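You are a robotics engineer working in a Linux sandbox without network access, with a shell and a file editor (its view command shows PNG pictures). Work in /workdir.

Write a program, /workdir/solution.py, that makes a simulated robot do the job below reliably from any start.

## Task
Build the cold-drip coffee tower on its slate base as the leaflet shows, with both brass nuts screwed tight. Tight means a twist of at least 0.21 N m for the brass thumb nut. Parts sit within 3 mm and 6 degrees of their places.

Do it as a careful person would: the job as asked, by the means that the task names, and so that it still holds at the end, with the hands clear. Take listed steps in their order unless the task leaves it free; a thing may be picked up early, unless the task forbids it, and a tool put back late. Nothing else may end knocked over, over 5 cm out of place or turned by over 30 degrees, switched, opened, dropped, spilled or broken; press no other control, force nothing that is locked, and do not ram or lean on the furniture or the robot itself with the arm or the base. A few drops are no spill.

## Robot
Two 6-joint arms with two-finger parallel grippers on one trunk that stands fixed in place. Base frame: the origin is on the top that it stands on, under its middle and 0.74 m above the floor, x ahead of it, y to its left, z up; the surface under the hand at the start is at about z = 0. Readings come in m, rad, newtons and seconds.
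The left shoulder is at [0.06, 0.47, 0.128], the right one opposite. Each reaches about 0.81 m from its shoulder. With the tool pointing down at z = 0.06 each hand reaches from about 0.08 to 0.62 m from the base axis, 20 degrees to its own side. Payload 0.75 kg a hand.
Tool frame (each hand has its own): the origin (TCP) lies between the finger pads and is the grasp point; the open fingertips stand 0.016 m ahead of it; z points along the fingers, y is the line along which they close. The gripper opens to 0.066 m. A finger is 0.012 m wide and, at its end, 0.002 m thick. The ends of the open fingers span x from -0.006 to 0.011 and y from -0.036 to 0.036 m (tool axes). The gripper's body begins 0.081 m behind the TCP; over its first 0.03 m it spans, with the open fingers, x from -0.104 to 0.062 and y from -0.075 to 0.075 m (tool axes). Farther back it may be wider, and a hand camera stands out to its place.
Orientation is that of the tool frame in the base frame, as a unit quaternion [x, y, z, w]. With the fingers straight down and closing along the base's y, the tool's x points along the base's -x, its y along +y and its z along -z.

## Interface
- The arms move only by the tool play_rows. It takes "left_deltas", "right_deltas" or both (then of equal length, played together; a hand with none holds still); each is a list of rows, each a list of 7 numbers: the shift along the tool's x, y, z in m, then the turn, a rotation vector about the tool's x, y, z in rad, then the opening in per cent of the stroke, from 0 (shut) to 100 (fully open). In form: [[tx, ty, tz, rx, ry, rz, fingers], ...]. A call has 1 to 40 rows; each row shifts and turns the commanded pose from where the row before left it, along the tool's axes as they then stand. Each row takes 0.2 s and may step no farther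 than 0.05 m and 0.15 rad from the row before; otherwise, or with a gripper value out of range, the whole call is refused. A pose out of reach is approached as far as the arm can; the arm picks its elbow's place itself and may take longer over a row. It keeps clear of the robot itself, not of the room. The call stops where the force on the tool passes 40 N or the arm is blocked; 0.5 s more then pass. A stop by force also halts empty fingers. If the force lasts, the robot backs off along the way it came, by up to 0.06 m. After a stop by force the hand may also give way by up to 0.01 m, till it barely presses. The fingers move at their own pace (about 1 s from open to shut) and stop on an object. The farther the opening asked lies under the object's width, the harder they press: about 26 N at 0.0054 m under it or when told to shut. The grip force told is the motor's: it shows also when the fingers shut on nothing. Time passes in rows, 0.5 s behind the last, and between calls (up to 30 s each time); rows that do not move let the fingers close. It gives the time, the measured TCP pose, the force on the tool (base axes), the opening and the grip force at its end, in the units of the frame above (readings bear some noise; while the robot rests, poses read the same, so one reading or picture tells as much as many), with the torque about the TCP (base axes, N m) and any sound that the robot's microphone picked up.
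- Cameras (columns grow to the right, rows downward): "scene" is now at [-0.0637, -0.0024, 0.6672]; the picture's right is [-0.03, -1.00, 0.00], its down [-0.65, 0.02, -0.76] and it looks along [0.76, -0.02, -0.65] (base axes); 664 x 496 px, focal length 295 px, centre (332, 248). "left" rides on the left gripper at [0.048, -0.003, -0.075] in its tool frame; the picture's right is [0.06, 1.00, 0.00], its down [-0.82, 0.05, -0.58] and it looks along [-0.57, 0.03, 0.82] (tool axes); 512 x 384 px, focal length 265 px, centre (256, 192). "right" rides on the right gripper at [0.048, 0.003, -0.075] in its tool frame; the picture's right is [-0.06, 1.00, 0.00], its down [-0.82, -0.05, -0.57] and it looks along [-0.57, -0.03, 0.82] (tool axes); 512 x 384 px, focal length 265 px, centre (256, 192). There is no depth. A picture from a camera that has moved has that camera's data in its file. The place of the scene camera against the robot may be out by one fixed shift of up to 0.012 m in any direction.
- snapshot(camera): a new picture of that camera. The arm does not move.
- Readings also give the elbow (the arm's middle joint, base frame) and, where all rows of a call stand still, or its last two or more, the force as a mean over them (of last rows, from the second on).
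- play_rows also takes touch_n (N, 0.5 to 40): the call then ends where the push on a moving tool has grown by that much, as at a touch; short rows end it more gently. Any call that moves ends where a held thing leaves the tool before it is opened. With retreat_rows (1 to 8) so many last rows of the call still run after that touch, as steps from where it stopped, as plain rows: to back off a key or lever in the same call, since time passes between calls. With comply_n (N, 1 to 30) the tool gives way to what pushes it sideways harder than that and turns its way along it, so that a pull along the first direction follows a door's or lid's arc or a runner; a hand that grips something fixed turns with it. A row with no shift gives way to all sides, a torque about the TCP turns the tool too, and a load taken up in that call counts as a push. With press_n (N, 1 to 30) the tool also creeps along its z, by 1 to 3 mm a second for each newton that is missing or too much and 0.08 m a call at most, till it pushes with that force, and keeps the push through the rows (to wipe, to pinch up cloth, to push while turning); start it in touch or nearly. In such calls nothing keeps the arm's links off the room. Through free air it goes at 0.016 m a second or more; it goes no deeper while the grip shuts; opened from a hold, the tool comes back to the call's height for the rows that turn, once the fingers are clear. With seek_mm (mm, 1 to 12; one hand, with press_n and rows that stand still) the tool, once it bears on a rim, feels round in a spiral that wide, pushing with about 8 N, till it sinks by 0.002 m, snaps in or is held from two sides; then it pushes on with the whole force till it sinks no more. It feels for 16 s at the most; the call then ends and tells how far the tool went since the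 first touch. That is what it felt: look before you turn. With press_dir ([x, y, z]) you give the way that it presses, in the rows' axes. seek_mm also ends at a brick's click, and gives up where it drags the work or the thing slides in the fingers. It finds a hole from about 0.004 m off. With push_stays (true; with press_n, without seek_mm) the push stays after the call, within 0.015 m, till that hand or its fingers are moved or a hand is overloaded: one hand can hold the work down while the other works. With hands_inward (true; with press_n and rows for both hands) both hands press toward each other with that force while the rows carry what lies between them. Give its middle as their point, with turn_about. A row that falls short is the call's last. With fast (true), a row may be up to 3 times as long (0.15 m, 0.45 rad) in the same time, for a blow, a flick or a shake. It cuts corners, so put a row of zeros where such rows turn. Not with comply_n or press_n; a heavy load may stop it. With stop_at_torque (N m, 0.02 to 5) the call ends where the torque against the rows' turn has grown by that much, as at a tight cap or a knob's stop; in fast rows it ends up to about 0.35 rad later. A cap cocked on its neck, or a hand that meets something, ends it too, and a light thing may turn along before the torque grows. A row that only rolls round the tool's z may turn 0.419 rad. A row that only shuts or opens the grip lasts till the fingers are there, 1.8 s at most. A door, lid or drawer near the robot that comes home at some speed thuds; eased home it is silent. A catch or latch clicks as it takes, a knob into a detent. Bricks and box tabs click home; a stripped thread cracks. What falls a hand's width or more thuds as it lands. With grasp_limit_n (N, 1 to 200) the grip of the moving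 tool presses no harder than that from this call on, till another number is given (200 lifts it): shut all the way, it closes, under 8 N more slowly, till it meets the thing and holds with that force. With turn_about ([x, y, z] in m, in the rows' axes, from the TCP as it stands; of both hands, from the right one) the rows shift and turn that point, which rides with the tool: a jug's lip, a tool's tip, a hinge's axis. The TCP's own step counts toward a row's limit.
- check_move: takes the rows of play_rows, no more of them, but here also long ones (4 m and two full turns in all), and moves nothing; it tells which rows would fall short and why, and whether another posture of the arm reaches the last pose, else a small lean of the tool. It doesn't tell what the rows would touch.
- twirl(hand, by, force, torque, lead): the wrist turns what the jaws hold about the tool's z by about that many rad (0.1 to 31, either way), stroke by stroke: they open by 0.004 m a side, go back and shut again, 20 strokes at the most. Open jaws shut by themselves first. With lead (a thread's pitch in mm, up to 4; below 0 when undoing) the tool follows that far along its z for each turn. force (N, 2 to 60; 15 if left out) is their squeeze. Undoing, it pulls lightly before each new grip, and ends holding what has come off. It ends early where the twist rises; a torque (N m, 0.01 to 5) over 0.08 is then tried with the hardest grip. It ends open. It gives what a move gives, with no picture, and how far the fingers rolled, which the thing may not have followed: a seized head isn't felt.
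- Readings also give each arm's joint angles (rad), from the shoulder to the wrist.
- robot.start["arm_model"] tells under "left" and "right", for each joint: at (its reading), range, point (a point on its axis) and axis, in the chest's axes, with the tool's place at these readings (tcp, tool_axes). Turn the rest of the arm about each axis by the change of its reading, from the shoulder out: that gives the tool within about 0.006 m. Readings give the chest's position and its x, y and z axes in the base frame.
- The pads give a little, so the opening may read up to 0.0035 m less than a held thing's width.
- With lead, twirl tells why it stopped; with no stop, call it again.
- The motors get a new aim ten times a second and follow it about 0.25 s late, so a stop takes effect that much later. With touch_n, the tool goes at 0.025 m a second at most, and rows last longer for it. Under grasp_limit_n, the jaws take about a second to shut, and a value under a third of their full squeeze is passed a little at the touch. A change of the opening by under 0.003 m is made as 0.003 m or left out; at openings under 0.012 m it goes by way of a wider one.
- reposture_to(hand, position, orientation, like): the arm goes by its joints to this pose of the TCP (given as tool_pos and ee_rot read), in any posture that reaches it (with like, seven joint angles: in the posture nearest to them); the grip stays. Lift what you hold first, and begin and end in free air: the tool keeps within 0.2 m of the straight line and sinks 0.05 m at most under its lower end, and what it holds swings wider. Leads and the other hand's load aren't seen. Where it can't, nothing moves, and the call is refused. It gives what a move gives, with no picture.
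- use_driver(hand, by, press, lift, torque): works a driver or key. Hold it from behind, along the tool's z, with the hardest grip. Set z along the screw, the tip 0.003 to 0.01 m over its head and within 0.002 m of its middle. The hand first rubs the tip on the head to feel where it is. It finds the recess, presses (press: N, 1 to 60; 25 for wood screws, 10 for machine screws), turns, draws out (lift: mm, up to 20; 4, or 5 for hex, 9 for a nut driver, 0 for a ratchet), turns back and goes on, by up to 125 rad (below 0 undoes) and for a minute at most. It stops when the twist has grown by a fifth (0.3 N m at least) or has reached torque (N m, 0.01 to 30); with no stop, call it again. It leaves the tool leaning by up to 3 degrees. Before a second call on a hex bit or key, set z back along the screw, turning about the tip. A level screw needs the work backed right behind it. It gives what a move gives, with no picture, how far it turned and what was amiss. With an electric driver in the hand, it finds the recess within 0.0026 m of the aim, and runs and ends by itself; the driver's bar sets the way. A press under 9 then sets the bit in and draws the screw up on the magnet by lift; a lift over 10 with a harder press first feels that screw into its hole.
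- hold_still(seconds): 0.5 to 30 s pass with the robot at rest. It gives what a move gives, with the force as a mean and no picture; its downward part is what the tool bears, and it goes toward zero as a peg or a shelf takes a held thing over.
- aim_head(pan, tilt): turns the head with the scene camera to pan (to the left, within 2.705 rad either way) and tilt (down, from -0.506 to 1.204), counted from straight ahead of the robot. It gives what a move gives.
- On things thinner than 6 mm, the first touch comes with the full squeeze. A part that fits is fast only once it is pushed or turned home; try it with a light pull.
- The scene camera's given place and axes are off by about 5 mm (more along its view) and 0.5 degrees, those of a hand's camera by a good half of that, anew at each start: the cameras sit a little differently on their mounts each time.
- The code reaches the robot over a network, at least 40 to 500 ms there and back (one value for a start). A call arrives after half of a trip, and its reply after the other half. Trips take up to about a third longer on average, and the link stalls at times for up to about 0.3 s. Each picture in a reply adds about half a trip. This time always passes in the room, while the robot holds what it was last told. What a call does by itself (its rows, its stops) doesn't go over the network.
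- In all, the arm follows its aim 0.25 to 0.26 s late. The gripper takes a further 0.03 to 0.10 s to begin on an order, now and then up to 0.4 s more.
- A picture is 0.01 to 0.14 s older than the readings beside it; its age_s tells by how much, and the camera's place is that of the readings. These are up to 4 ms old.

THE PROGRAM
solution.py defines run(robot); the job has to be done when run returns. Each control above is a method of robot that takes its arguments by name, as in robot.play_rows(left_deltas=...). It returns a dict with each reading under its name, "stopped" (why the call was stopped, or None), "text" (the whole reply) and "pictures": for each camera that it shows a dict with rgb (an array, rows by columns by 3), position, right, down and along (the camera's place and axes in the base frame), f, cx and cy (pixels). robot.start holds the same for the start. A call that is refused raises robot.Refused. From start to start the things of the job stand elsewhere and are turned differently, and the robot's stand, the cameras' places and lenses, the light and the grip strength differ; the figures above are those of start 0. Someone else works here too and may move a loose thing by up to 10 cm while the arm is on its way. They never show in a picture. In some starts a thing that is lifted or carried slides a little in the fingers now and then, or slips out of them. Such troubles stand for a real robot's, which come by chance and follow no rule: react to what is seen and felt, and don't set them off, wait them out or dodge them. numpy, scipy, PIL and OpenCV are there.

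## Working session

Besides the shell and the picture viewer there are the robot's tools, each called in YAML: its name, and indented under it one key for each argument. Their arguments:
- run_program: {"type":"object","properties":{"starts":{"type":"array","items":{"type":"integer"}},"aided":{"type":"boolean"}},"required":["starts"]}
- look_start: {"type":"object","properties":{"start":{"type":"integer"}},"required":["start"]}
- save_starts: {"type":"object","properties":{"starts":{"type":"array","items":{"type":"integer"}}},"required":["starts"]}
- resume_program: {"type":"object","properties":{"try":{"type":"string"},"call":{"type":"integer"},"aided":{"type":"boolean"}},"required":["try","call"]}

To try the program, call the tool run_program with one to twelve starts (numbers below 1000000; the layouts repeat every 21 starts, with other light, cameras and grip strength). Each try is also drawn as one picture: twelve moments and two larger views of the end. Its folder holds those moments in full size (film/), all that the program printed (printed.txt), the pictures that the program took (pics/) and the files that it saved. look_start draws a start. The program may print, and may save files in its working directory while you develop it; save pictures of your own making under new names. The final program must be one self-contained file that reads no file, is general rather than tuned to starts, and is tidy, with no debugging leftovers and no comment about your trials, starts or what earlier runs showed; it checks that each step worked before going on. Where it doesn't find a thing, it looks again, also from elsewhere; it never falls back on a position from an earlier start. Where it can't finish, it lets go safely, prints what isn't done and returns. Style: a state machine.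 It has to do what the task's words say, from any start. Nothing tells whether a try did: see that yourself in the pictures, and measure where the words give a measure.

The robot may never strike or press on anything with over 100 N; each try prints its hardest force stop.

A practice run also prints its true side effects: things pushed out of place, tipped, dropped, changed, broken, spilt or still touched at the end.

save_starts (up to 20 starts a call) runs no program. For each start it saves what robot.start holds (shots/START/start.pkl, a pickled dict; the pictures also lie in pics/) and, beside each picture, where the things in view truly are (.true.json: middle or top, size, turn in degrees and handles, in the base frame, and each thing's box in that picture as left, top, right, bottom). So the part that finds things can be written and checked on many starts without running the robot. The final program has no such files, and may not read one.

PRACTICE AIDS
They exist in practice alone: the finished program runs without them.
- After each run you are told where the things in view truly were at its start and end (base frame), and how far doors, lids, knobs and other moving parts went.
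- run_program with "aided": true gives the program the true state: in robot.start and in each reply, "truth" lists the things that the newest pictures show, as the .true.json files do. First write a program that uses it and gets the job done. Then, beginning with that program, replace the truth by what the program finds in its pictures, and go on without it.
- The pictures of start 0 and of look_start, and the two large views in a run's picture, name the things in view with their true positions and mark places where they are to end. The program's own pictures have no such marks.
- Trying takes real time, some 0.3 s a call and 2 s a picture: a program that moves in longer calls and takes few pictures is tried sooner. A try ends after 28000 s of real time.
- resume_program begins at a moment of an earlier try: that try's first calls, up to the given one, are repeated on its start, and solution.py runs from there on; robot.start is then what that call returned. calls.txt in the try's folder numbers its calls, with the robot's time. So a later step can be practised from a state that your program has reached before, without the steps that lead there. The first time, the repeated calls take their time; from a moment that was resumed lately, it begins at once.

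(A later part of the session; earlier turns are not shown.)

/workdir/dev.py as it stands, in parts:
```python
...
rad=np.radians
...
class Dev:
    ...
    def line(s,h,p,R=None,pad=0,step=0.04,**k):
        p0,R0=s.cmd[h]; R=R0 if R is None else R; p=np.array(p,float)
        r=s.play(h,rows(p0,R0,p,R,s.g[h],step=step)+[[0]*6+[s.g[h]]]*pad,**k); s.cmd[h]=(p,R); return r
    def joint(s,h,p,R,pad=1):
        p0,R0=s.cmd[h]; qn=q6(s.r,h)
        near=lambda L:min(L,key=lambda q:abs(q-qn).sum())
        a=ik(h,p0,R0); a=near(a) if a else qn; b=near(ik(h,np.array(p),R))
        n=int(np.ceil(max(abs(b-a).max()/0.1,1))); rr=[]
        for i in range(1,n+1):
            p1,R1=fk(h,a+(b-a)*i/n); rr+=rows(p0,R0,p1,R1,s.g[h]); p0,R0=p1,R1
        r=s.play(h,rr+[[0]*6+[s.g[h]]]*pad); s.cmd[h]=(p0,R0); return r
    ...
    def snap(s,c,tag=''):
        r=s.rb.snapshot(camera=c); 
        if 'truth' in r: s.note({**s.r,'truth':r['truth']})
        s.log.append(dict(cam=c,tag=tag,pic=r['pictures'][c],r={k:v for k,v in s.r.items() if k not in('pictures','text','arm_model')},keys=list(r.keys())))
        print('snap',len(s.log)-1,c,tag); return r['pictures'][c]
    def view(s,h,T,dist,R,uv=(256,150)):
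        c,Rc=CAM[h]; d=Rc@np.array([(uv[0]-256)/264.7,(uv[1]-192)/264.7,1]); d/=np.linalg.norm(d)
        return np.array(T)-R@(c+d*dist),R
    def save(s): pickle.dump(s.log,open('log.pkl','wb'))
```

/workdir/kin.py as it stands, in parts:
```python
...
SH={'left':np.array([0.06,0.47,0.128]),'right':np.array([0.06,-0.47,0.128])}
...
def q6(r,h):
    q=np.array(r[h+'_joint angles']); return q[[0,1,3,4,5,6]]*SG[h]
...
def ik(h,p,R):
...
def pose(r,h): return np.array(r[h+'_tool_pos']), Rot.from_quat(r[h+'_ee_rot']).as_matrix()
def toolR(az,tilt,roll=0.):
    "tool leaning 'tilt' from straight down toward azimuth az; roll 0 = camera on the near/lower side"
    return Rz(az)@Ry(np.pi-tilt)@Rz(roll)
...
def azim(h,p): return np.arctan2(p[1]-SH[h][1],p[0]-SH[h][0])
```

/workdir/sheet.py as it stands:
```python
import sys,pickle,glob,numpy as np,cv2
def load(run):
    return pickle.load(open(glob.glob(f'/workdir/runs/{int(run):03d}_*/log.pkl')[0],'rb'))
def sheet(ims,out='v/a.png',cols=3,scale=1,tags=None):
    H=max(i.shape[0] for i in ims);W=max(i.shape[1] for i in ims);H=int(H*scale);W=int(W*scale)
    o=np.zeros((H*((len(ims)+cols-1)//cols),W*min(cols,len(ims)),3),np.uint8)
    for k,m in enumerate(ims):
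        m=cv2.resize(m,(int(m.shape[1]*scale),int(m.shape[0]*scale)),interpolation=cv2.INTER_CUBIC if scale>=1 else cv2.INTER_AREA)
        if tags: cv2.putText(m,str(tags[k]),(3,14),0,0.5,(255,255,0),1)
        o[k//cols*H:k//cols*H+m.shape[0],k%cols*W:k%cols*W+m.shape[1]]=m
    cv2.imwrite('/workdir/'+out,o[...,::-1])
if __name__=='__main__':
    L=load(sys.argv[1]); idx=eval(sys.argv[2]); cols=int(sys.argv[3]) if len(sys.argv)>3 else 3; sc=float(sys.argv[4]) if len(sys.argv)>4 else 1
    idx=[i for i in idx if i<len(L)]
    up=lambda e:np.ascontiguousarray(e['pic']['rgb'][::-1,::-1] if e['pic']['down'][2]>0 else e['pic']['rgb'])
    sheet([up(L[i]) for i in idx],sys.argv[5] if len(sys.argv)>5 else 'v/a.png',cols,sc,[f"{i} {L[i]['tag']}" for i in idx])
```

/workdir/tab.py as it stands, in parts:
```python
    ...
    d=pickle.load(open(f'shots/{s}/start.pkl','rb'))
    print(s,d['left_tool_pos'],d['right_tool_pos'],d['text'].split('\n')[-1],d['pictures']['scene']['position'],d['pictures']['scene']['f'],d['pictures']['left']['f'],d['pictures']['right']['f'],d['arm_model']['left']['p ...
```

run_program:
  starts: [0,7]
  aided: true

```text
start 0: the program crashed; ended at 2 s after 1 calls; force stops 0; side effects: none; picture: runs/007_start0/film.png
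truly, at the start (base frame, m): slate tower base middle [0.469, -0.029, 0.013], turned 146.0 degrees; cherry post middle [0.479, -0.411, 0.026], turned 93.0 degrees; cherry post middle [0.477, -0.361, 0.026], turned 93.0 degrees; wide tower shelf middle [0.48, -0.291, 0.021], turned -177.0 degrees; narrow tower shelf middle [0.475, -0.211, 0.021], turned -177.0 degrees; amber glass carafe middle [0.41, 0.149, 0.04], turned 92.0 degrees; china funnel middle [0.5, 0.151, 0.024], turned 92.0 degrees; glass brewing beaker middle [0.407, 0.247, 0.032], turned 92.0 degrees; steel coffee sieve middle [0.497, 0.249, 0.029], turned 92.0 degrees; drip spreader middle [0.624, 0.136, 0.021], turned 25.0 degrees; brass dripper middle [0.494, 0.347, 0.031], turned 92.0 degrees; blue water globe middle [0.384, 0.379, 0.042], turned -147.0 degrees; cherry globe stopper middle [0.579, 0.35, 0.022], turned 92.0 degrees; brass thumb nut middle [0.583, 0.222, 0.017], turned 92.0 degrees; brass thumb nut middle [0.581, 0.282, 0.017], turned 92.0 degrees; coffee tower leaflet middle [0.197, -0.036, 0.133], turned 86.0 degrees
truly, at the end (base frame, m): slate tower base middle [0.469, -0.029, 0.013], turned 146.0 degrees; cherry post middle [0.479, -0.411, 0.026], turned 93.0 degrees; cherry post middle [0.477, -0.361, 0.026], turned 93.0 degrees; wide tower shelf middle [0.48, -0.291, 0.021], turned -177.0 degrees; narrow tower shelf middle [0.475, -0.211, 0.021], turned -177.0 degrees; amber glass carafe middle [0.41, 0.149, 0.04], turned 92.0 degrees; china funnel middle [0.5, 0.151, 0.024], turned 92.0 degrees; glass brewing beaker middle [0.407, 0.247, 0.032], turned 92.0 degrees; steel coffee sieve middle [0.497, 0.249, 0.029], turned 92.0 degrees; drip spreader middle [0.624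, 0.136, 0.021], turned 25.0 degrees; brass dripper middle [0.494, 0.347, 0.031], turned 92.0 degrees; blue water globe middle [0.384, 0.379, 0.042], turned -147.0 degrees; cherry globe stopper middle [0.579, 0.35, 0.022], turned 92.0 degrees; brass thumb nut middle [0.583, 0.222, 0.017], turned 92.0 degrees; brass thumb nut middle [0.581, 0.282, 0.017], turned 92.0 degrees; coffee tower leaflet middle [0.197, -0.036, 0.133], turned 86.0 degrees
Traceback (most recent call last):
  File "solution.py", line 12, in run
    d.joint('right',tip(s+[0,0,0.06]),R); d.line('right',tip(s),step=0.01)
    ~~~~~~~^^^^^^^^^^^^^^^^^^^^^^^^^^^^^
  File "/workdir/dev.py", line 31, in joint
    a=ik(h,p0,R0); a=near(a) if a else qn; b=near(ik(h,np.array(p),R))
                                             ~~~~^^^^^^^^^^^^^^^^^^^^^
  File "/workdir/dev.py", line 30, in <lambda>
    near=lambda L:min(L,key=lambda q:abs(q-qn).sum())
                  ~~~^^^^^^^^^^^^^^^^^^^^^^^^^^^^^^^^
ValueError: min() iterable argument is empty

start 7: the program ran to its end; ended at 39 s after 26 calls; force stops 0; side effects: none; picture: runs/007_start7/film.png
truly, at the start (base frame, m): slate tower base middle [0.503, -0.029, 0.013], turned -16.0 degrees; cherry post middle [0.505, -0.408, 0.026], turned 93.0 degrees; cherry post middle [0.502, -0.358, 0.026], turned 93.0 degrees; wide tower shelf middle [0.505, -0.288, 0.021], turned -177.0 degrees; narrow tower shelf middle [0.501, -0.208, 0.021], turned -177.0 degrees; amber glass carafe middle [0.401, 0.127, 0.04], turned -24.0 degrees; china funnel middle [0.659, -0.001, 0.015], turned 85.0 degrees; glass brewing beaker middle [0.44, 0.259, 0.032], turned 90.0 degrees; steel coffee sieve middle [0.53, 0.26, 0.029], turned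 90.0 degrees; drip spreader middle [0.616, 0.162, 0.022], turned 90.0 degrees; brass dripper middle [0.547, 0.432, 0.013], turned 162.0 degrees; blue water globe middle [0.449, 0.387, 0.042], turned 42.0 degrees; cherry globe stopper middle [0.614, 0.358, 0.022], turned 90.0 degrees; brass thumb nut middle [0.673, 0.273, 0.009], turned -153.0 degrees; brass thumb nut middle [0.601, 0.306, 0.017], turned 81.0 degrees; coffee tower leaflet middle [0.223, 0.055, 0.133], turned 86.0 degrees
truly, at the end (base frame, m): slate tower base middle [0.546, 0.017, 0.013], turned -57.0 degrees; cherry post middle [0.505, -0.408, 0.026], turned 93.0 degrees; cherry post middle [0.502, -0.358, 0.026], turned 93.0 degrees; wide tower shelf middle [0.505, -0.288, 0.021], turned -177.0 degrees; narrow tower shelf middle [0.501, -0.208, 0.021], turned -177.0 degrees; amber glass carafe middle [0.407, 0.134, 0.04], turned -22.0 degrees; china funnel middle [0.662, -0.001, 0.015], turned 88.0 degrees; glass brewing beaker middle [0.443, 0.267, 0.032], turned 92.0 degrees; steel coffee sieve middle [0.532, 0.269, 0.029], turned 92.0 degrees; drip spreader middle [0.62, 0.174, 0.022], turned 92.0 degrees; brass dripper middle [0.547, 0.432, 0.013], turned 162.0 degrees; blue water globe middle [0.449, 0.395, 0.042], turned 43.0 degrees; cherry globe stopper middle [0.615, 0.37, 0.022], turned 92.0 degrees; brass thumb nut middle [0.673, 0.273, 0.009], turned -153.0 degrees; brass thumb nut middle [0.602, 0.317, 0.017], turned 82.0 degrees; tower frame board middle [0.506, -0.303, 0.008], turned 93.0 degrees
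[0.4032, -0.0819, 0.029] [-7.0, -10.9, 1.6]
[0.4116, -0.0675, 0.0266] [-7.4, -11.2, 1.2]
[0.4161, -0.0481, 0.0262] [-7.6, -12.4, 1.0]
[0.4179, -0.0248, 0.0275] [-8.3, -11.7, 1.8]
snap 0 scene 
{'name': 'slate tower base', 'centre': [0.52, -0.002, 0.013], 'size': [0.19, 0.12, 0.027], 'yaw': -35.0, 'tilt': 0, 'foot_top_z': [0.0, 0.027]}
[0.4115, -0.0191, 0.0287] [-6.8, -9.9, 1.5]
[0.4207, -0.0033, 0.0268] [-9.2, -12.7, 0.0]
[0.4282, 0.0158, 0.0255] [-10.9, -12.9, 1.1]
[0.4363, 0.0366, 0.026] [-11.2, -12.9, -0.7]
snap 1 scene 
{'name': 'slate tower base', 'centre': [0.542, 0.015, 0.013], 'size': [0.19, 0.12, 0.027], 'yaw': -53.0, 'tilt': 0, 'foot_top_z': [0.0, 0.027]}
[0.4354, 0.0339, 0.0303] [-5.8, -9.0, 0.8]
[0.4423, 0.0531, 0.0307] [-10.4, -10.2, 1.4]
[0.4536, 0.0694, 0.0319] [-11.5, -9.9, 3.1]
[0.4709, 0.0813, 0.0324] [-12.9, -13.3, 1.8]
  ! ['right hand out of reach, approached as far as the arm can: row 3 (row 3: the arm is stretched; short by 0.022 m and 0.0 rad)']
snap 2 scene 
{'name': 'slate tower base', 'centre': [0.546, 0.017, 0.013], 'size': [0.19, 0.12, 0.027], 'yaw': -57.0, 'tilt': 0, 'foot_top_z': [0.0, 0.027]}
```

```bash
cd /workdir
cat > solution.py <<'E'
import sys; sys.path.insert(0,'/workdir')
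from dev import *
def run(robot):
    d=Dev(robot); rec=[]; h='right'
    def note(tag):
        rec.append((tag,h,d.cmd[h],{k:v for k,v in d.r.items() if k not in('pictures','text','truth')}))
    try:
        P=np.array([0.47,-0.2,0.2]); R0=toolR(azim(h,P),rad(30))
        d.joint(h,P,R0); note('go')
        for step in (0.045,0.01):
            for k in range(4):
                for tag,q in (('up',P),('side',P+[0.05,0.05,0]),('down',P+[0,0,-0.08])):
                    d.line(h,q,R0,step=step,pad=1); note(tag+str(step))
        rng=np.random.default_rng(0)
        for h,T0 in (('right',np.array([0.48,-0.15,0.02])),('left',np.array([0.48,0.1,0.02]))):
            n=0
            while n<22:
                T=T0+rng.uniform(-1,1,3)*[0.06,0.1,0]
                roll=rng.choice([0,0,1,2]); tilt=rng.uniform(-5,35) if roll==0 else rng.uniform(10,70)
                roll=[0,rng.uniform(-100,100),rng.choice([-150,150])][roll]
                if roll!=0 and abs(roll)<=100: tilt=rng.uniform(0,30)
                R=toolR(azim(h,T)+rad(rng.uniform(-25,25)),rad(tilt),rad(roll))
                p,R=d.view(h,T,rng.uniform(0.22,0.3),R,(256,110))
                s=ik(h,p,R)
                if not s or abs(s[0][3])>1.2 or s[0][2]<0.5 or s[0][4]>2.1 or p[2]<0.13 or p[0]<0.36 or (p-R[:,2]*0.2)[0]<0.3: continue
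                d.joint(h,p,R); note('rand'); d.snap(h,'rand'); n+=1
            d.joint(h,SH[h]*[1,1,0]+[0.3,0,0.25],toolR(0,0))
    finally:
        d.save(); pickle.dump(rec,open('rec.pkl','wb'))
E
```

```text
(no output)
```

run_program:
  starts: [0,19]
  aided: true

```text
start 0: the program ran to its end; ended at 213 s after 116 calls; force stops 0; side effects: none; picture: runs/008_start0/film.png
truly, at the start (base frame, m): slate tower base middle [0.469, -0.029, 0.013], turned 146.0 degrees; cherry post middle [0.479, -0.411, 0.026], turned 93.0 degrees; cherry post middle [0.477, -0.361, 0.026], turned 93.0 degrees; wide tower shelf middle [0.48, -0.291, 0.021], turned -177.0 degrees; narrow tower shelf middle [0.475, -0.211, 0.021], turned -177.0 degrees; amber glass carafe middle [0.41, 0.149, 0.04], turned 92.0 degrees; china funnel middle [0.5, 0.151, 0.024], turned 92.0 degrees; glass brewing beaker middle [0.407, 0.247, 0.032], turned 92.0 degrees; steel coffee sieve middle [0.497, 0.249, 0.029], turned 92.0 degrees; drip spreader middle [0.624, 0.136, 0.021], turned 25.0 degrees; brass dripper middle [0.494, 0.347, 0.031], turned 92.0 degrees; blue water globe middle [0.384, 0.379, 0.042], turned -147.0 degrees; cherry globe stopper middle [0.579, 0.35, 0.022], turned 92.0 degrees; brass thumb nut middle [0.583, 0.222, 0.017], turned 92.0 degrees; brass thumb nut middle [0.581, 0.282, 0.017], turned 92.0 degrees; coffee tower leaflet middle [0.197, -0.036, 0.133], turned 86.0 degrees
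truly, at the end (base frame, m): slate tower base middle [0.469, -0.029, 0.013], turned 146.0 degrees; cherry post middle [0.479, -0.411, 0.026], turned 93.0 degrees; cherry post middle [0.477, -0.361, 0.026], turned 93.0 degrees; wide tower shelf middle [0.48, -0.291, 0.021], turned -177.0 degrees; narrow tower shelf middle [0.475, -0.211, 0.021], turned -177.0 degrees; amber glass carafe middle [0.41, 0.149, 0.04], turned 92.0 degrees; china funnel middle [0.5, 0.151, 0.024], turned 92.0 degrees; glass brewing beaker middle [0.407, 0.247, 0.032], turned 92.0 degrees; steel coffee sieve middle [0.497, 0.249, 0.029], turned 92.0 degrees; drip spreader middle [0.624, 0.136, 0.021], turned 25.0 degrees; brass dripper middle [0.494, 0.347, 0.031], turned 92.0 degrees; blue water globe middle [0.384, 0.379, 0.042], turned -147.0 degrees; cherry globe stopper middle [0.579, 0.35, 0.022], turned 92.0 degrees; brass thumb nut middle [0.583, 0.222, 0.017], turned 92.0 degrees; brass thumb nut middle [0.581, 0.282, 0.017], turned 92.0 degrees; tower frame board middle [0.481, -0.306, 0.008], turned 93.0 degrees
snap 0 right rand
snap 1 right rand
snap 2 right rand
snap 3 right rand
snap 4 right rand
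snap 5 right rand
snap 6 right rand
snap 7 right rand
snap 8 right rand
snap 9 right rand
snap 10 right rand
snap 11 right rand
snap 12 right rand
snap 13 right rand
snap 14 right rand
snap 15 right rand
snap 16 right rand
snap 17 right rand
snap 18 right rand
snap 19 right rand
snap 20 right rand
snap 21 right rand
snap 22 left rand
snap 23 left rand
snap 24 left rand
snap 25 left rand
snap 26 left rand
snap 27 left rand
snap 28 left rand
snap 29 left rand
snap 30 left rand
snap 31 left rand
snap 32 left rand
snap 33 left rand
snap 34 left rand
snap 35 left rand
snap 36 left rand
snap 37 left rand
snap 38 left rand
snap 39 left rand
snap 40 left rand
snap 41 left rand
snap 42 left rand
snap 43 left rand

start 19: the program ran to its end; ended at 211 s after 116 calls; force stops 0; side effects: none; picture: runs/008_start19/film.png
truly, at the start (base frame, m): slate tower base middle [0.485, -0.042, 0.013], turned 161.0 degrees; cherry post middle [0.504, -0.423, 0.026], turned 108.0 degrees; cherry post middle [0.488, -0.375, 0.026], turned 108.0 degrees; wide tower shelf middle [0.473, -0.306, 0.021], turned -162.0 degrees; narrow tower shelf middle [0.448, -0.23, 0.021], turned -162.0 degrees; amber glass carafe middle [0.397, 0.122, 0.04], turned -77.0 degrees; china funnel middle [0.492, 0.149, 0.024], turned 92.0 degrees; glass brewing beaker middle [0.399, 0.244, 0.032], turned 92.0 degrees; steel coffee sieve middle [0.489, 0.247, 0.029], turned 92.0 degrees; drip spreader middle [0.609, 0.102, 0.018], turned -123.0 degrees; brass dripper middle [0.505, 0.313, 0.03], turned -80.0 degrees; blue water globe middle [0.396, 0.342, 0.043], turned 92.0 degrees; cherry globe stopper middle [0.571, 0.347, 0.022], turned 92.0 degrees; brass thumb nut middle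 [0.509, 0.418, 0.009], turned 34.0 degrees; brass thumb nut middle [0.573, 0.28, 0.017], turned 92.0 degrees; coffee tower leaflet middle [0.184, -0.022, 0.133], turned 92.0 degrees
truly, at the end (base frame, m): slate tower base middle [0.485, -0.042, 0.013], turned 161.0 degrees; cherry post middle [0.504, -0.423, 0.026], turned 108.0 degrees; cherry post middle [0.488, -0.375, 0.026], turned 108.0 degrees; wide tower shelf middle [0.473, -0.306, 0.021], turned -162.0 degrees; narrow tower shelf middle [0.448, -0.23, 0.021], turned -162.0 degrees; amber glass carafe middle [0.397, 0.122, 0.04], turned -77.0 degrees; china funnel middle [0.492, 0.149, 0.024], turned 92.0 degrees; glass brewing beaker middle [0.399, 0.244, 0.032], turned 92.0 degrees; steel coffee sieve middle [0.489, 0.247, 0.029], turned 92.0 degrees; drip spreader middle [0.609, 0.102, 0.018], turned -123.0 degrees; brass dripper middle [0.505, 0.313, 0.03], turned -80.0 degrees; blue water globe middle [0.396, 0.342, 0.043], turned 92.0 degrees; cherry globe stopper middle [0.571, 0.347, 0.022], turned 92.0 degrees; brass thumb nut middle [0.509, 0.418, 0.009], turned 34.0 degrees; brass thumb nut middle [0.573, 0.28, 0.017], turned 92.0 degrees; tower frame board middle [0.478, -0.321, 0.008], turned 108.0 degrees
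snap 0 right rand
snap 1 right rand
snap 2 right rand
snap 3 right rand
snap 4 right rand
snap 5 right rand
snap 6 right rand
snap 7 right rand
snap 8 right rand
snap 9 right rand
snap 10 right rand
snap 11 right rand
snap 12 right rand
snap 13 right rand
snap 14 right rand
snap 15 right rand
snap 16 right rand
snap 17 right rand
snap 18 right rand
snap 19 right rand
snap 20 right rand
snap 21 right rand
snap 22 left rand
snap 23 left rand
snap 24 left rand
snap 25 left rand
snap 26 left rand
snap 27 left rand
snap 28 left rand
snap 29 left rand
snap 30 left rand
snap 31 left rand
snap 32 left rand
snap 33 left rand
snap 34 left rand
snap 35 left rand
snap 36 left rand
snap 37 left rand
snap 38 left rand
snap 39 left rand
snap 40 left rand
snap 41 left rand
snap 42 left rand
snap 43 left rand
```

```bash
cd /workdir; python3 - <<'E'
from dev import *
rec=pickle.load(open('runs/008_start0/rec.pkl','rb'))
pq=None
for tag,h,(p,R),r in rec:
    pm,Rm=pose(r,h); q=q6(r,h); qc=min(ik(h,p,R),key=lambda a:abs(a-q).sum())
    print(tag,h[0],((pm-p)*1000).round(1),np.degrees(Rot.from_matrix(Rm@R.T).as_rotvec()).round(1),((q-qc)*1000).round(0), ''.join('+' if x>0 else '-' for x in (q-pq)) if pq is not None else '')
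    pq=q
E
```

```text
go r [-0.2  0.9 -8.5] [-0.2  1.3 -0.1] [-1. 15.  0. 10.  7. -3.] 
up0.045 r [-0.2  0.9 -8.5] [-0.2  1.3 -0.1] [-1. 15.  0. 10.  7. -3.] ------
side0.045 r [-2.8 -4.4 -0.4] [ 0.3  0.6 -0. ] [ -7. -14.  22.  13.   0.  -9.] ++--++
down0.045 r [ 0.2 -3.9 -6.5] [-0.3  1.4  0.1] [-11.  11.  -0.  21.  12. -24.] --++--
up0.045 r [ -0.2  -3.2 -11.9] [-0.4  1.6 -0. ] [-10.  14.  12.  16.   1. -14.] +---++
side0.045 r [-0.7 -2.6  2.1] [ 0.5  0.5 -0.1] [-7. -5.  1. 15.  8. -9.] ++--++
down0.045 r [-3.1  0.6 -6.8] [-0.   1.2 -0.1] [ 1. 10.  4. 16.  6. -7.] --++--
up0.045 r [ -0.9   1.  -10.3] [-0.2  1.5  0.2] [-3. 17.  3. 16.  5. -9.] ----+-
side0.045 r [-3.5 -3.   1. ] [0.5 0.5 0. ] [ -6. -16.  20.  15.   0.  -6.] ++--++
down0.045 r [-0.1  1.7 -7.9] [-0.   1.2 -0.1] [-1. 20. -8. 16.  7. -7.] --++--
up0.045 r [ -1.4   1.  -14.4] [-0.2  1.7  0.2] [-1. 19. 14. 16. -7. -7.] ----+-
side0.045 r [-1.2 -1.  -1.9] [ 0.5  0.5 -0.1] [-4. -4. 11. 13. -4. -6.] ++--++
down0.045 r [-2.6  0.7 -9.9] [-0.   1.2 -0.1] [ 1. 15.  7. 16. -3. -7.] --++--
up0.01 r [ -1.4  -0.5 -14.2] [-0.4  1.6 -0. ] [ -4.  17.  14.  16.  -4. -10.] ----+-
side0.01 r [-0.3 -3.   1.6] [ 0.5  0.5 -0.2] [-7. -5.  2. 15.  7. -7.] ++--++
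down0.01 r [-1.4  1.3 -7.8] [-0.   1.2  0. ] [ 1. 17. -1. 16.  6. -9.] --++--
up0.01 r [  0.4   0.2 -12.2] [-0.4  1.6 -0. ] [ -4.  22.   3.  16.   3. -10.] ----+-
side0.01 r [-0.4 -3.5 -0.1] [ 0.5  0.5 -0.1] [-9. -7.  9. 16.  1. -9.] ++--++
down0.01 r [-0.9  1.7 -7.5] [-0.   1.2  0. ] [ 1. 18. -7. 16.  7. -7.] --++--
up0.01 r [ -1.9  -0.3 -12.9] [-0.3  1.6  0. ] [-3. 15. 14. 16. -2. -9.] ----+-
side0.01 r [-0.9 -3.1 -0.7] [ 0.5  0.5 -0.1] [-7. -7. 13. 15. -2. -7.] ++--++
down0.01 r [ 0.   2.7 -7.4] [-0.   1.2 -0.1] [  1.  22. -10.  16.   9.  -7.] --++--
up0.01 r [ -1.9   0.  -13.7] [-0.3  1.6  0. ] [-3. 15. 15. 16. -4. -9.] ----+-
side0.01 r [-0.4 -3.9 -0.2] [ 0.5  0.5 -0.2] [-9. -7. 11. 16.  1. -9.] ++--++
down0.01 r [ 0.2  2.  -9.6] [-0.   1.2 -0.1] [-1. 24. -7. 16.  2. -9.] --++--
rand r [ 1.8  2.3 -6.3] [0.4 0.3 0.3] [ -2.  16.   5.  15. -15. -12.] --+++-
rand r [-0.7 -2.8 -1.2] [ 0.6  0.5 -0.3] [-8. -7. 15. 13. -8. -3.] ++--+-
rand r [ 0.3 -1.1  0.3] [0.6 0.1 0.2] [ -6.  -6.   6.  10.  -5. -11.] -+-+++
rand r [ -0.8  -0.7 -11.1] [-0.8  1.1  0. ] [-3. 17.  5.  6. -1. -3.] +-+--+
rand r [-0.7 -0.3 -5.5] [0.1 0.9 0.1] [ -6.   7.   6.  20.  -3. -16.] --+--+
rand r [-1.8 -1.  -2.2] [ 0.5  0.3 -0.2] [ -5.  -7.  15.  10. -11.  -1.] -+-++-
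rand r [ 1.5 -2.2  0.9] [ 0.3  0.2 -0. ] [ -9.  -2.   3.   8.   2. -10.] ++-+++
rand r [ 1.8  1.8 -8.9] [-0.3  1.1 -0.1] [-5. 23. -6. 11. -1. -4.] --+---
rand r [-0.3 -1.1 -0.7] [0.1 0.3 0.4] [ -5.  -2.   4.   8.   0. -12.] -+-+++
rand r [ 1.6  0.6 -9.3] [-0.6  0.9 -0.2] [-3. 18. -1.  5.  0. -1.] +-++-+
rand r [ 2.   1.3 -7. ] [ 0.5  1.1 -0.1] [-8. 16. -1. 16. -3. -6.] --+-+-
rand r [ 2.3 -1.1 -5.8] [-0.2  0.7 -0.4] [-8. 12.  2.  9. -1. -4.] +-++--
rand r [ 0.7 -3.4  0.9] [0.2 0.3 0.1] [ -9.  -7.  10.  11.  -2. -13.] ++--++
rand r [ 0.2  1.9 -8.3] [0.4 1.1 0.6] [ -3.  23.  -0.  33.   8. -34.] --++-+
rand r [ 0.6 -2.1 -0.6] [ 0.8  0.6 -0.6] [-12.  -0.   4.  18.   1.   3.] ++--+-
rand r [ 1.6 -0.7 -7.7] [-0.2  1.  -0.5] [-7. 18. -1.  6. -0. -1.] +-++--
rand r [ 1.2  0.  -6.8] [0.2 1.4 0.2] [ -8.  21.  -8.  16.  11. -16.] --++-+
rand r [-0.7 -3.7  0.8] [0.5 0.4 0.3] [ -8. -15.  20.  12.  -9. -15.] ++--++
rand r [  0.1   0.9 -10.6] [-0.7  1.2  0.3] [ -3.  22.  -4.  16.   4. -15.] --+--+
rand r [ -1.5   1.1 -13.1] [-0.6  1.5 -0.1] [ 1. 22.  9. 10. -4. -1.] ---++-
rand r [ 0.4 -0.4 -0.6] [0.4 0.1 0. ] [-5. -4.  7.  6. -6. -6.] -+-++-
rand r [ -0.2  -0.2 -11.2] [-0.4  1.4  0.2] [-4. 17.  9.  9. -4. -9.] +-++-+
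rand l [-0.9  1.9  0.3] [0.5 0.5 0.3] [ 2.  1. -3. -4. 16.  3.] -+++--
rand l [-1.5  0.4  1.7] [ 0.1 -0.3  0.2] [-2. -8. 10.  4. -2. -3.] ++--++
rand l [ 3.4  0.3 -7.2] [ 0.8  0.9 -0.1] [  4.  25. -16.   1.  12.   6.] +-+---
rand l [ 2.1  0.4 -7.6] [0.3 0.9 0.4] [ 6. 18. -4. -4.  3. -1.] --++-+
rand l [0.5 1.3 5.1] [ 0.2 -0.   0.1] [  0.  -4. -13.   2.  22.  -0.] -+-+--
rand l [ 1.8 -0.  -8.4] [0.8 0.5 0.2] [ 1. 21. -8.  3.  6. -3.] --++-+
rand l [-2.7  0.7  1.3] [-0.  -0.4 -0.2] [ -5. -13.  18.  10. -10.  -6.] ++--++
rand l [ 0.  -0.4 -8.2] [ 0.7  0.5 -0.5] [-0. 11.  8.  2. -7.  6.] +---+-
rand l [-0.5  0.7  3.4] [ 0.3  0.4 -0.1] [  2.   1. -14.  -5.  19.   8.] -+-++-
rand l [-1.1 -2.1 -5.4] [ 0.6  0.5 -0.5] [-7. 10.  2.  3.  2.  3.] +-+---
rand l [ 2.4  0.6 -5.5] [0.2 0.7 0.7] [ 6. 17. -5. -6.  1. -1.] --++-+
rand l [-0.8 -1.3 -4.4] [0.2 0.7 0. ] [-4. 10.  0.  1.  4. -5.] +-+--+
rand l [-1.9  1.8  1. ] [-0.2 -0.   0.4] [  2. -11.  10.  -2.  -2.  -5.] -+-+++
rand l [0.1 2.2 1.9] [-0.2 -0.1  0.4] [ 4. -7.  7. -4.  0. -0.] -+-+++
rand l [ 1.6  0.7 -6.3] [ 0.5  0.6 -0.1] [ 5. 13. -3. -5.  1. 10.] --++--
rand l [-1.9  1.   1.5] [-0.  -0.1  0.2] [-0. -9.  9.  1. -1. -5.] ++--++
rand l [ 1.5 -1.1 -6. ] [0.4 0.5 0.1] [ 0. 17. -4. -2.  0.  0.] --++--
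rand l [-1.4  1.   0.5] [ 0.1 -0.5  0.2] [-3. -9. 11.  9. -7. -5.] ++--++
rand l [0.  2.  1.2] [ 0.  -0.2  0.4] [  2. -11.  18.   2.  -6.  -4.] -+--++
rand l [-0.9 -0.  -3.6] [ 0.5  0.2 -0.3] [-2.  6.  5.  1. -1.  6.] +-+---
rand l [0.1 1.1 5.9] [-0.3 -0.5  0.3] [ -1. -11.  -3.  10.   5. -11.] -+++-+
rand l [ 1.1 -1.1 -3. ] [ 0.  -0.1 -0.3] [-2. 10. -0. -4. -8. 11.] +-+-+-
```

```bash
cd /workdir
sed -i "s|def load(run):|def load(run,st='*'):|; s|{int(run):03d}_\*/log|{int(run):03d}_start{st}/log|" sheet.py
python3 - <<'E'
from sheet import *
L=load(6)
ims=[]
for i in (11,9):
    m=(255*(L[i]['pic']['rgb']/255.)**0.45).astype(np.uint8)
    m=cv2.resize(m,None,fx=2,fy=2,interpolation=cv2.INTER_CUBIC)
    for x in range(0,512,50): cv2.line(m,(2*x,0),(2*x,767),(0,255,0),1); cv2.putText(m,str(x),(2*x+2,12),0,0.45,(255,255,0),1)
    for y in range(0,384,50): cv2.line(m,(0,2*y),(1023,2*y),(0,255,0),1); cv2.putText(m,str(y),(2,2*y+12),0,0.45,(255,255,0),1)
    ims.append(m[200:])
sheet(ims,cols=1)
from kin import *
for run in (6,):
  for e in load(run)[5:8]:
    h=e['cam']; p,R=pose(e['r'],h); c=e['pic']; print(h,R.T@(c['position']-p),(R.T@np.array([c['right'],c['down'],c['along']]).T).T.round(4).tolist())
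E
```

```text
left [ 0.04837745 -0.00426621 -0.07611151] [[0.0599, 0.9982, 0.0007], [-0.8166, 0.0495, -0.5752], [-0.5742, 0.034, 0.818]]
right [ 0.04918011  0.00402743 -0.07509532] [[-0.0609, 0.9982, -0.0012], [-0.8161, -0.0504, -0.5756], [-0.5747, -0.0341, 0.8177]]
left [ 0.04837745 -0.00426621 -0.07611151] [[0.0599, 0.9982, 0.0007], [-0.8166, 0.0495, -0.5752], [-0.5742, 0.034, 0.818]]
```

View /workdir/v/a.png

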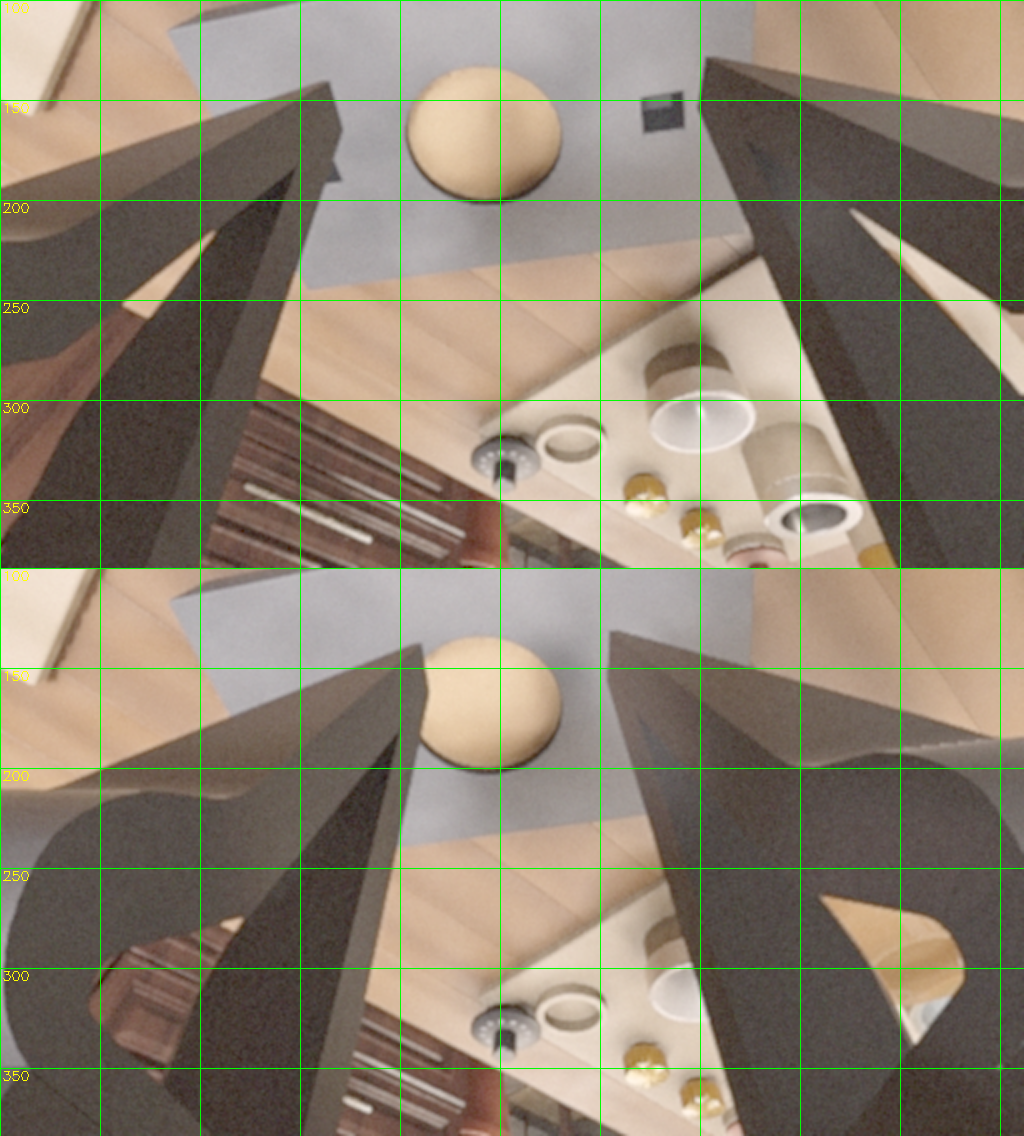

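```bash
mkdir -p /workdir/src && cd /workdir && cat > src/10_frames.py <<'E'
import enum
from dataclasses import dataclass, field

import cv2
import numpy as np
from scipy.spatial import ConvexHull
from scipy.spatial.transform import Rotation

MM = 0.001
DEG = np.pi / 180
UP = np.array([0.0, 0.0, 1.0])


# ---------------------------------------------------------------- frames

def rot_x(a):
    c, s = np.cos(a), np.sin(a)
    return np.array([[1, 0, 0], [0, c, -s], [0, s, c]])


def rot_y(a):
    c, s = np.cos(a), np.sin(a)
    return np.array([[c, 0, s], [0, 1, 0], [-s, 0, c]])


def rot_z(a):
    c, s = np.cos(a), np.sin(a)
    return np.array([[c, -s, 0], [s, c, 0], [0, 0, 1]])


def turn(vector):
    return cv2.Rodrigues(np.array(vector, float))[0]


def turn_vector(matrix):
    return Rotation.from_matrix(matrix).as_rotvec()


def frame(origin=(0, 0, 0), axes=None):
    pose = np.eye(4)
    pose[:3, 3] = origin
    if axes is not None:
        pose[:3, :3] = axes
    return pose


def inverse(pose):
    axes = pose[:3, :3].T
    return frame(-axes @ pose[:3, 3], axes)


def carry(pose, points):
    return np.asarray(points, float) @ pose[:3, :3].T + pose[:3, 3]


def shifted(pose, shift):
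    return frame(pose[:3, 3] + shift, pose[:3, :3])


def nudged(pose, step):
    """The pose shifted by step[:3] and turned about its origin by step[3:], in outer axes."""
    return frame(pose[:3, 3] + step[:3], turn(step[3:6]) @ pose[:3, :3])


def step_between(a, b):
    return np.r_[b[:3, 3] - a[:3, 3], turn_vector(b[:3, :3] @ a[:3, :3].T)]


def norm(vector):
    return float(np.linalg.norm(vector))


def unit(vectors):
    vectors = np.asarray(vectors, float)
    return vectors / np.maximum(np.linalg.norm(vectors, axis=-1, keepdims=True), 1e-12)


def swing(a, b):
    """The shortest turn that takes direction a to direction b."""
    axis = np.cross(a, b)
    angle = np.arctan2(norm(axis), np.dot(a, b))
    return turn(unit(axis) * angle) if norm(axis) > 1e-9 else rot_x(angle)


def angle_between(a, b):
    return np.arctan2(norm(np.cross(a, b)), np.dot(a, b))


def wrap(angle, period=2 * np.pi):
    return (angle + period / 2) % period - period / 2


def heading(vector):
    return np.arctan2(vector[1], vector[0])


def compass(angle):
    return np.array([np.cos(angle), np.sin(angle), 0.0])


def tool_axes(bearing, lean, roll=0.0):
    """Tool leaning from straight down toward a bearing; at roll 0 its camera is on the near side."""
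    return rot_z(bearing) @ rot_y(np.pi - lean) @ rot_z(roll)


E
cat > src/20_solids.py <<'E'
# ---------------------------------------------------------------- solids
# Every piece knows its signed distance (for hiding and clearance) and its edges (for fitting).

class Section:
    """Signed distance to a closed polygon, looked up in a fine grid."""
    CELL, MARGIN = 0.25 * MM, 6 * MM

    def __init__(self, polygon):
        self.low = polygon.min(0) - self.MARGIN
        self.high = polygon.max(0) + self.MARGIN
        cols, rows = np.ceil((self.high - self.low) / self.CELL).astype(int) + 1
        mask = np.zeros((rows, cols), np.uint8)
        corners = np.round((polygon - self.low) / self.CELL * 16).astype(np.int32)
        cv2.fillPoly(mask, [corners], 1, shift=4)
        outside = cv2.distanceTransform(1 - mask, cv2.DIST_L2, cv2.DIST_MASK_PRECISE)
        inside = cv2.distanceTransform(mask, cv2.DIST_L2, cv2.DIST_MASK_PRECISE)
        self.grid = (outside - inside + mask) * self.CELL

    def distance(self, u, v):
        cu, cv = np.clip(u, self.low[0], self.high[0]), np.clip(v, self.low[1], self.high[1])
        cols = ((cu - self.low[0]) / self.CELL + 0.5).astype(int)
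        rows = ((cv - self.low[1]) / self.CELL + 0.5).astype(int)
        near = self.grid[rows, cols]
        beyond = np.hypot(u - cu, v - cv)
        return np.where(beyond > 0, np.hypot(near, beyond + self.MARGIN / 2), near)


def edge_samples(starts, ends, normals_a, normals_b, spacing=3 * MM):
    """Rows of [point, direction, one face's normal, the other's, length] along straight edges."""
    lengths = np.linalg.norm(ends - starts, axis=1)
    counts = np.where(lengths > 1e-6, np.ceil(lengths / spacing), 0).astype(int)
    edge = np.repeat(np.arange(len(counts)), counts)
    share = (np.arange(len(edge)) - np.repeat(np.cumsum(counts) - counts, counts) + 0.5) / counts[edge]
    points = starts[edge] + (ends - starts)[edge] * share[:, None]
    return np.column_stack([points, unit(ends - starts)[edge], normals_a[edge], normals_b[edge],
                            lengths[edge] / counts[edge]])


def loft_edges(rings, spacing=3 * MM):
    """Edges of the skin over closed anticlockwise rings, from the bottom face to the top face."""
    ahead = np.roll(rings, -1, axis=1)
    faces = unit(np.cross(ahead[1:] - rings[:-1], rings[1:] - ahead[:-1]))
    cap = np.zeros_like(faces[:1]) + UP
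    skin = np.concatenate([-cap, faces, cap])
    around = (rings, ahead, skin[:-1], skin[1:])
    upward = (rings[:-1], rings[1:], faces, np.roll(faces, 1, axis=1))
    return np.vstack([edge_samples(*(a.reshape(-1, 3) for a in group), spacing) for group in (around, upward)])


def circle(radius, centre=(0, 0), corners=48):
    angles = np.arange(corners) * 2 * np.pi / corners
    return np.column_stack([np.cos(angles), np.sin(angles)]) * radius + centre


def rectangle(half_x, half_y, centre=(0, 0)):
    return np.array([[-1, -1], [1, -1], [1, 1], [-1, 1]]) * (half_x, half_y) + np.array(centre, float)


def at_height(outline, z):
    return np.column_stack([outline, np.full(len(outline), z)])


class Turned:
    """A round piece; its profile (radius, height in mm) runs from the bottom face to the top face."""

    def __init__(self, profile, centre=(0, 0)):
        self.profile = np.array(profile, float) * MM
        self.centre = np.array(centre, float) * MM
        self.section = Section(np.vstack([self.profile, self.profile[::-1] * (-1, 1)]))
        self.rings = np.array([at_height(circle(r, self.centre), z) for r, z in self.profile])
        self.edges = loft_edges(self.rings)

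    def distance(self, points):
        radius = np.hypot(points[:, 0] - self.centre[0], points[:, 1] - self.centre[1])
        return self.section.distance(radius, points[:, 2])


class Slab:
    """An anticlockwise outline drawn out between two heights (mm)."""

    def __init__(self, outline, bottom, top):
        outline = np.array(outline, float) * MM
        self.middle, self.half = (top + bottom) / 2 * MM, (top - bottom) / 2 * MM
        self.section = Section(outline)
        self.rings = np.array([at_height(outline, bottom * MM), at_height(outline, top * MM)])
        self.edges = loft_edges(self.rings)

    def distance(self, points):
        across = self.section.distance(points[:, 0], points[:, 1])
        along = np.abs(points[:, 2] - self.middle) - self.half
        return np.hypot(np.maximum(across, 0), np.maximum(along, 0)) + np.minimum(np.maximum(across, along), 0)


class Block:
    """The convex hull of some corners (mm); it hides and blocks but has no edges to fit."""

    def __init__(self, corners):
        corners = np.array(corners, float) * MM
        hull = ConvexHull(corners)
        self.planes = np.unique(hull.equations.round(5), axis=0)
        self.triangles = corners[hull.simplices]
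        self.rings = corners[None]
        self.edges = np.zeros((0, 13))

    def distance(self, points):
        return (points @ self.planes[:, :3].T + self.planes[:, 3]).max(1)


def box(low, high):
    return Block([(x, y, z) for x in (low[0], high[0]) for y in (low[1], high[1]) for z in (low[2], high[2])])


class Solid:
    """Pieces put together, less the holes cut into them."""
    CREASE = np.cos(42 * DEG)

    def __init__(self, pieces, holes=()):
        self.pieces, self.holes = pieces, holes
        self.corners = np.vstack([piece.rings.reshape(-1, 3) for piece in pieces])
        self.centre = (self.corners.min(0) + self.corners.max(0)) / 2
        self.radius = np.linalg.norm(self.corners - self.centre, axis=1).max()
        edges = np.vstack([piece.edges for piece in pieces] + [self.hole_edges(hole) for hole in holes])
        self.edges = edges[np.abs(self.distance(edges[:, :3])) < 0.5 * MM]
        self.creased = (self.edges[:, 6:9] * self.edges[:, 9:12]).sum(1) < self.CREASE

    @staticmethod
    def hole_edges(hole):
        edges = hole.edges.copy()
        for normal in (edges[:, 6:9], edges[:, 9:12]):
            normal[:, :2] *= -1
        return edges

    def distance(self, points):
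        near = np.min([piece.distance(points) for piece in self.pieces], axis=0)
        for hole in self.holes:
            near = np.maximum(near, -hole.distance(points))
        return near

    def outline(self, eye):
        """The edge samples that would show from a point, and which of them border on what lies behind."""
        sight = eye - self.edges[:, :3]
        front_a = (sight * self.edges[:, 6:9]).sum(1) > 0
        front_b = (sight * self.edges[:, 9:12]).sum(1) > 0
        shows = (front_a != front_b) | (self.creased & front_a)
        return self.edges[shows], (front_a != front_b)[shows]

    def hides(self, points, eye, margin=-0.3 * MM):
        """Which points have this solid between them and the eye."""
        length = np.linalg.norm(eye - points, axis=1)
        rays = (eye - points) / length[:, None]
        nearest = ((self.centre - points) * rays).sum(1)
        chord = (self.radius + margin) ** 2 - ((self.centre - points) ** 2).sum(1) + nearest ** 2
        half = np.sqrt(np.maximum(chord, 0))
        along, end = np.maximum(nearest - half, 1.2 * MM), np.minimum(nearest + half, length - 12 * MM)
        hidden = np.zeros(len(points), bool)
        live = np.flatnonzero(along < end)
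        while len(live):
            gap = self.distance(points[live] + rays[live] * along[live, None]) - margin
            hidden[live] = gap < 0
            along[live] += np.maximum(gap, 1.5 * MM)
            live = live[(gap >= 0) & (along[live] < end[live])]
        return hidden


E
cat > build.py <<'E'
import glob,sys
src=''.join(open(f).read() for f in sorted(glob.glob('/workdir/src/*.py')))
open('/workdir/sol.py','w').write(src)
if 'final' in sys.argv: open('/workdir/solution.py','w').write(src)
E
python3 build.py; cat > fingercal.py <<'E'
# measure the fingertip outline at all starts
from sol import *
import pickle
from kin import pose
from scipy.optimize import least_squares
from scipy.ndimage import map_coordinates
np.set_printoptions(precision=2,suppress=True,linewidth=200)
D=[]
for s in range(20):
    d=pickle.load(open(f'shots/{s}/start.pkl','rb'))
    for h in ('left','right'):
        p,R=pose(d,h); c=d['pictures'][h]
        T=inverse(frame(p,R))@frame(c['position'],np.array([c['right'],c['down'],c['along']]).T)
        D.append((s,h,T,c['rgb'],d[h+'_gripper_width']))
for h in ('left','right'):
    A=np.array([np.r_[T[:3,3]*1000,np.degrees(turn_vector(T[:3,:3]@D[h=='right'][2][:3,:3].T))] for s,hh,T,_,_ in D if hh==h]); print(h,A.mean(0),A.std(0))
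from sheet import sheet
sheet([np.ascontiguousarray((255*(d[3][100:220,130:390]/255.)**.5).astype(np.uint8)) for d in D[:20]],cols=5,scale=1.1)
E
python3 fingercal.py
```

```text
left [ 48.41  -4.03 -75.89   0.05   0.04  -0.04] [0.15 0.13 0.19 0.07 0.06 0.06]
right [ 49.24   3.8  -75.08   0.    -0.06  -0.05] [0.12 0.21 0.17 0.05 0.05 0.06]
```

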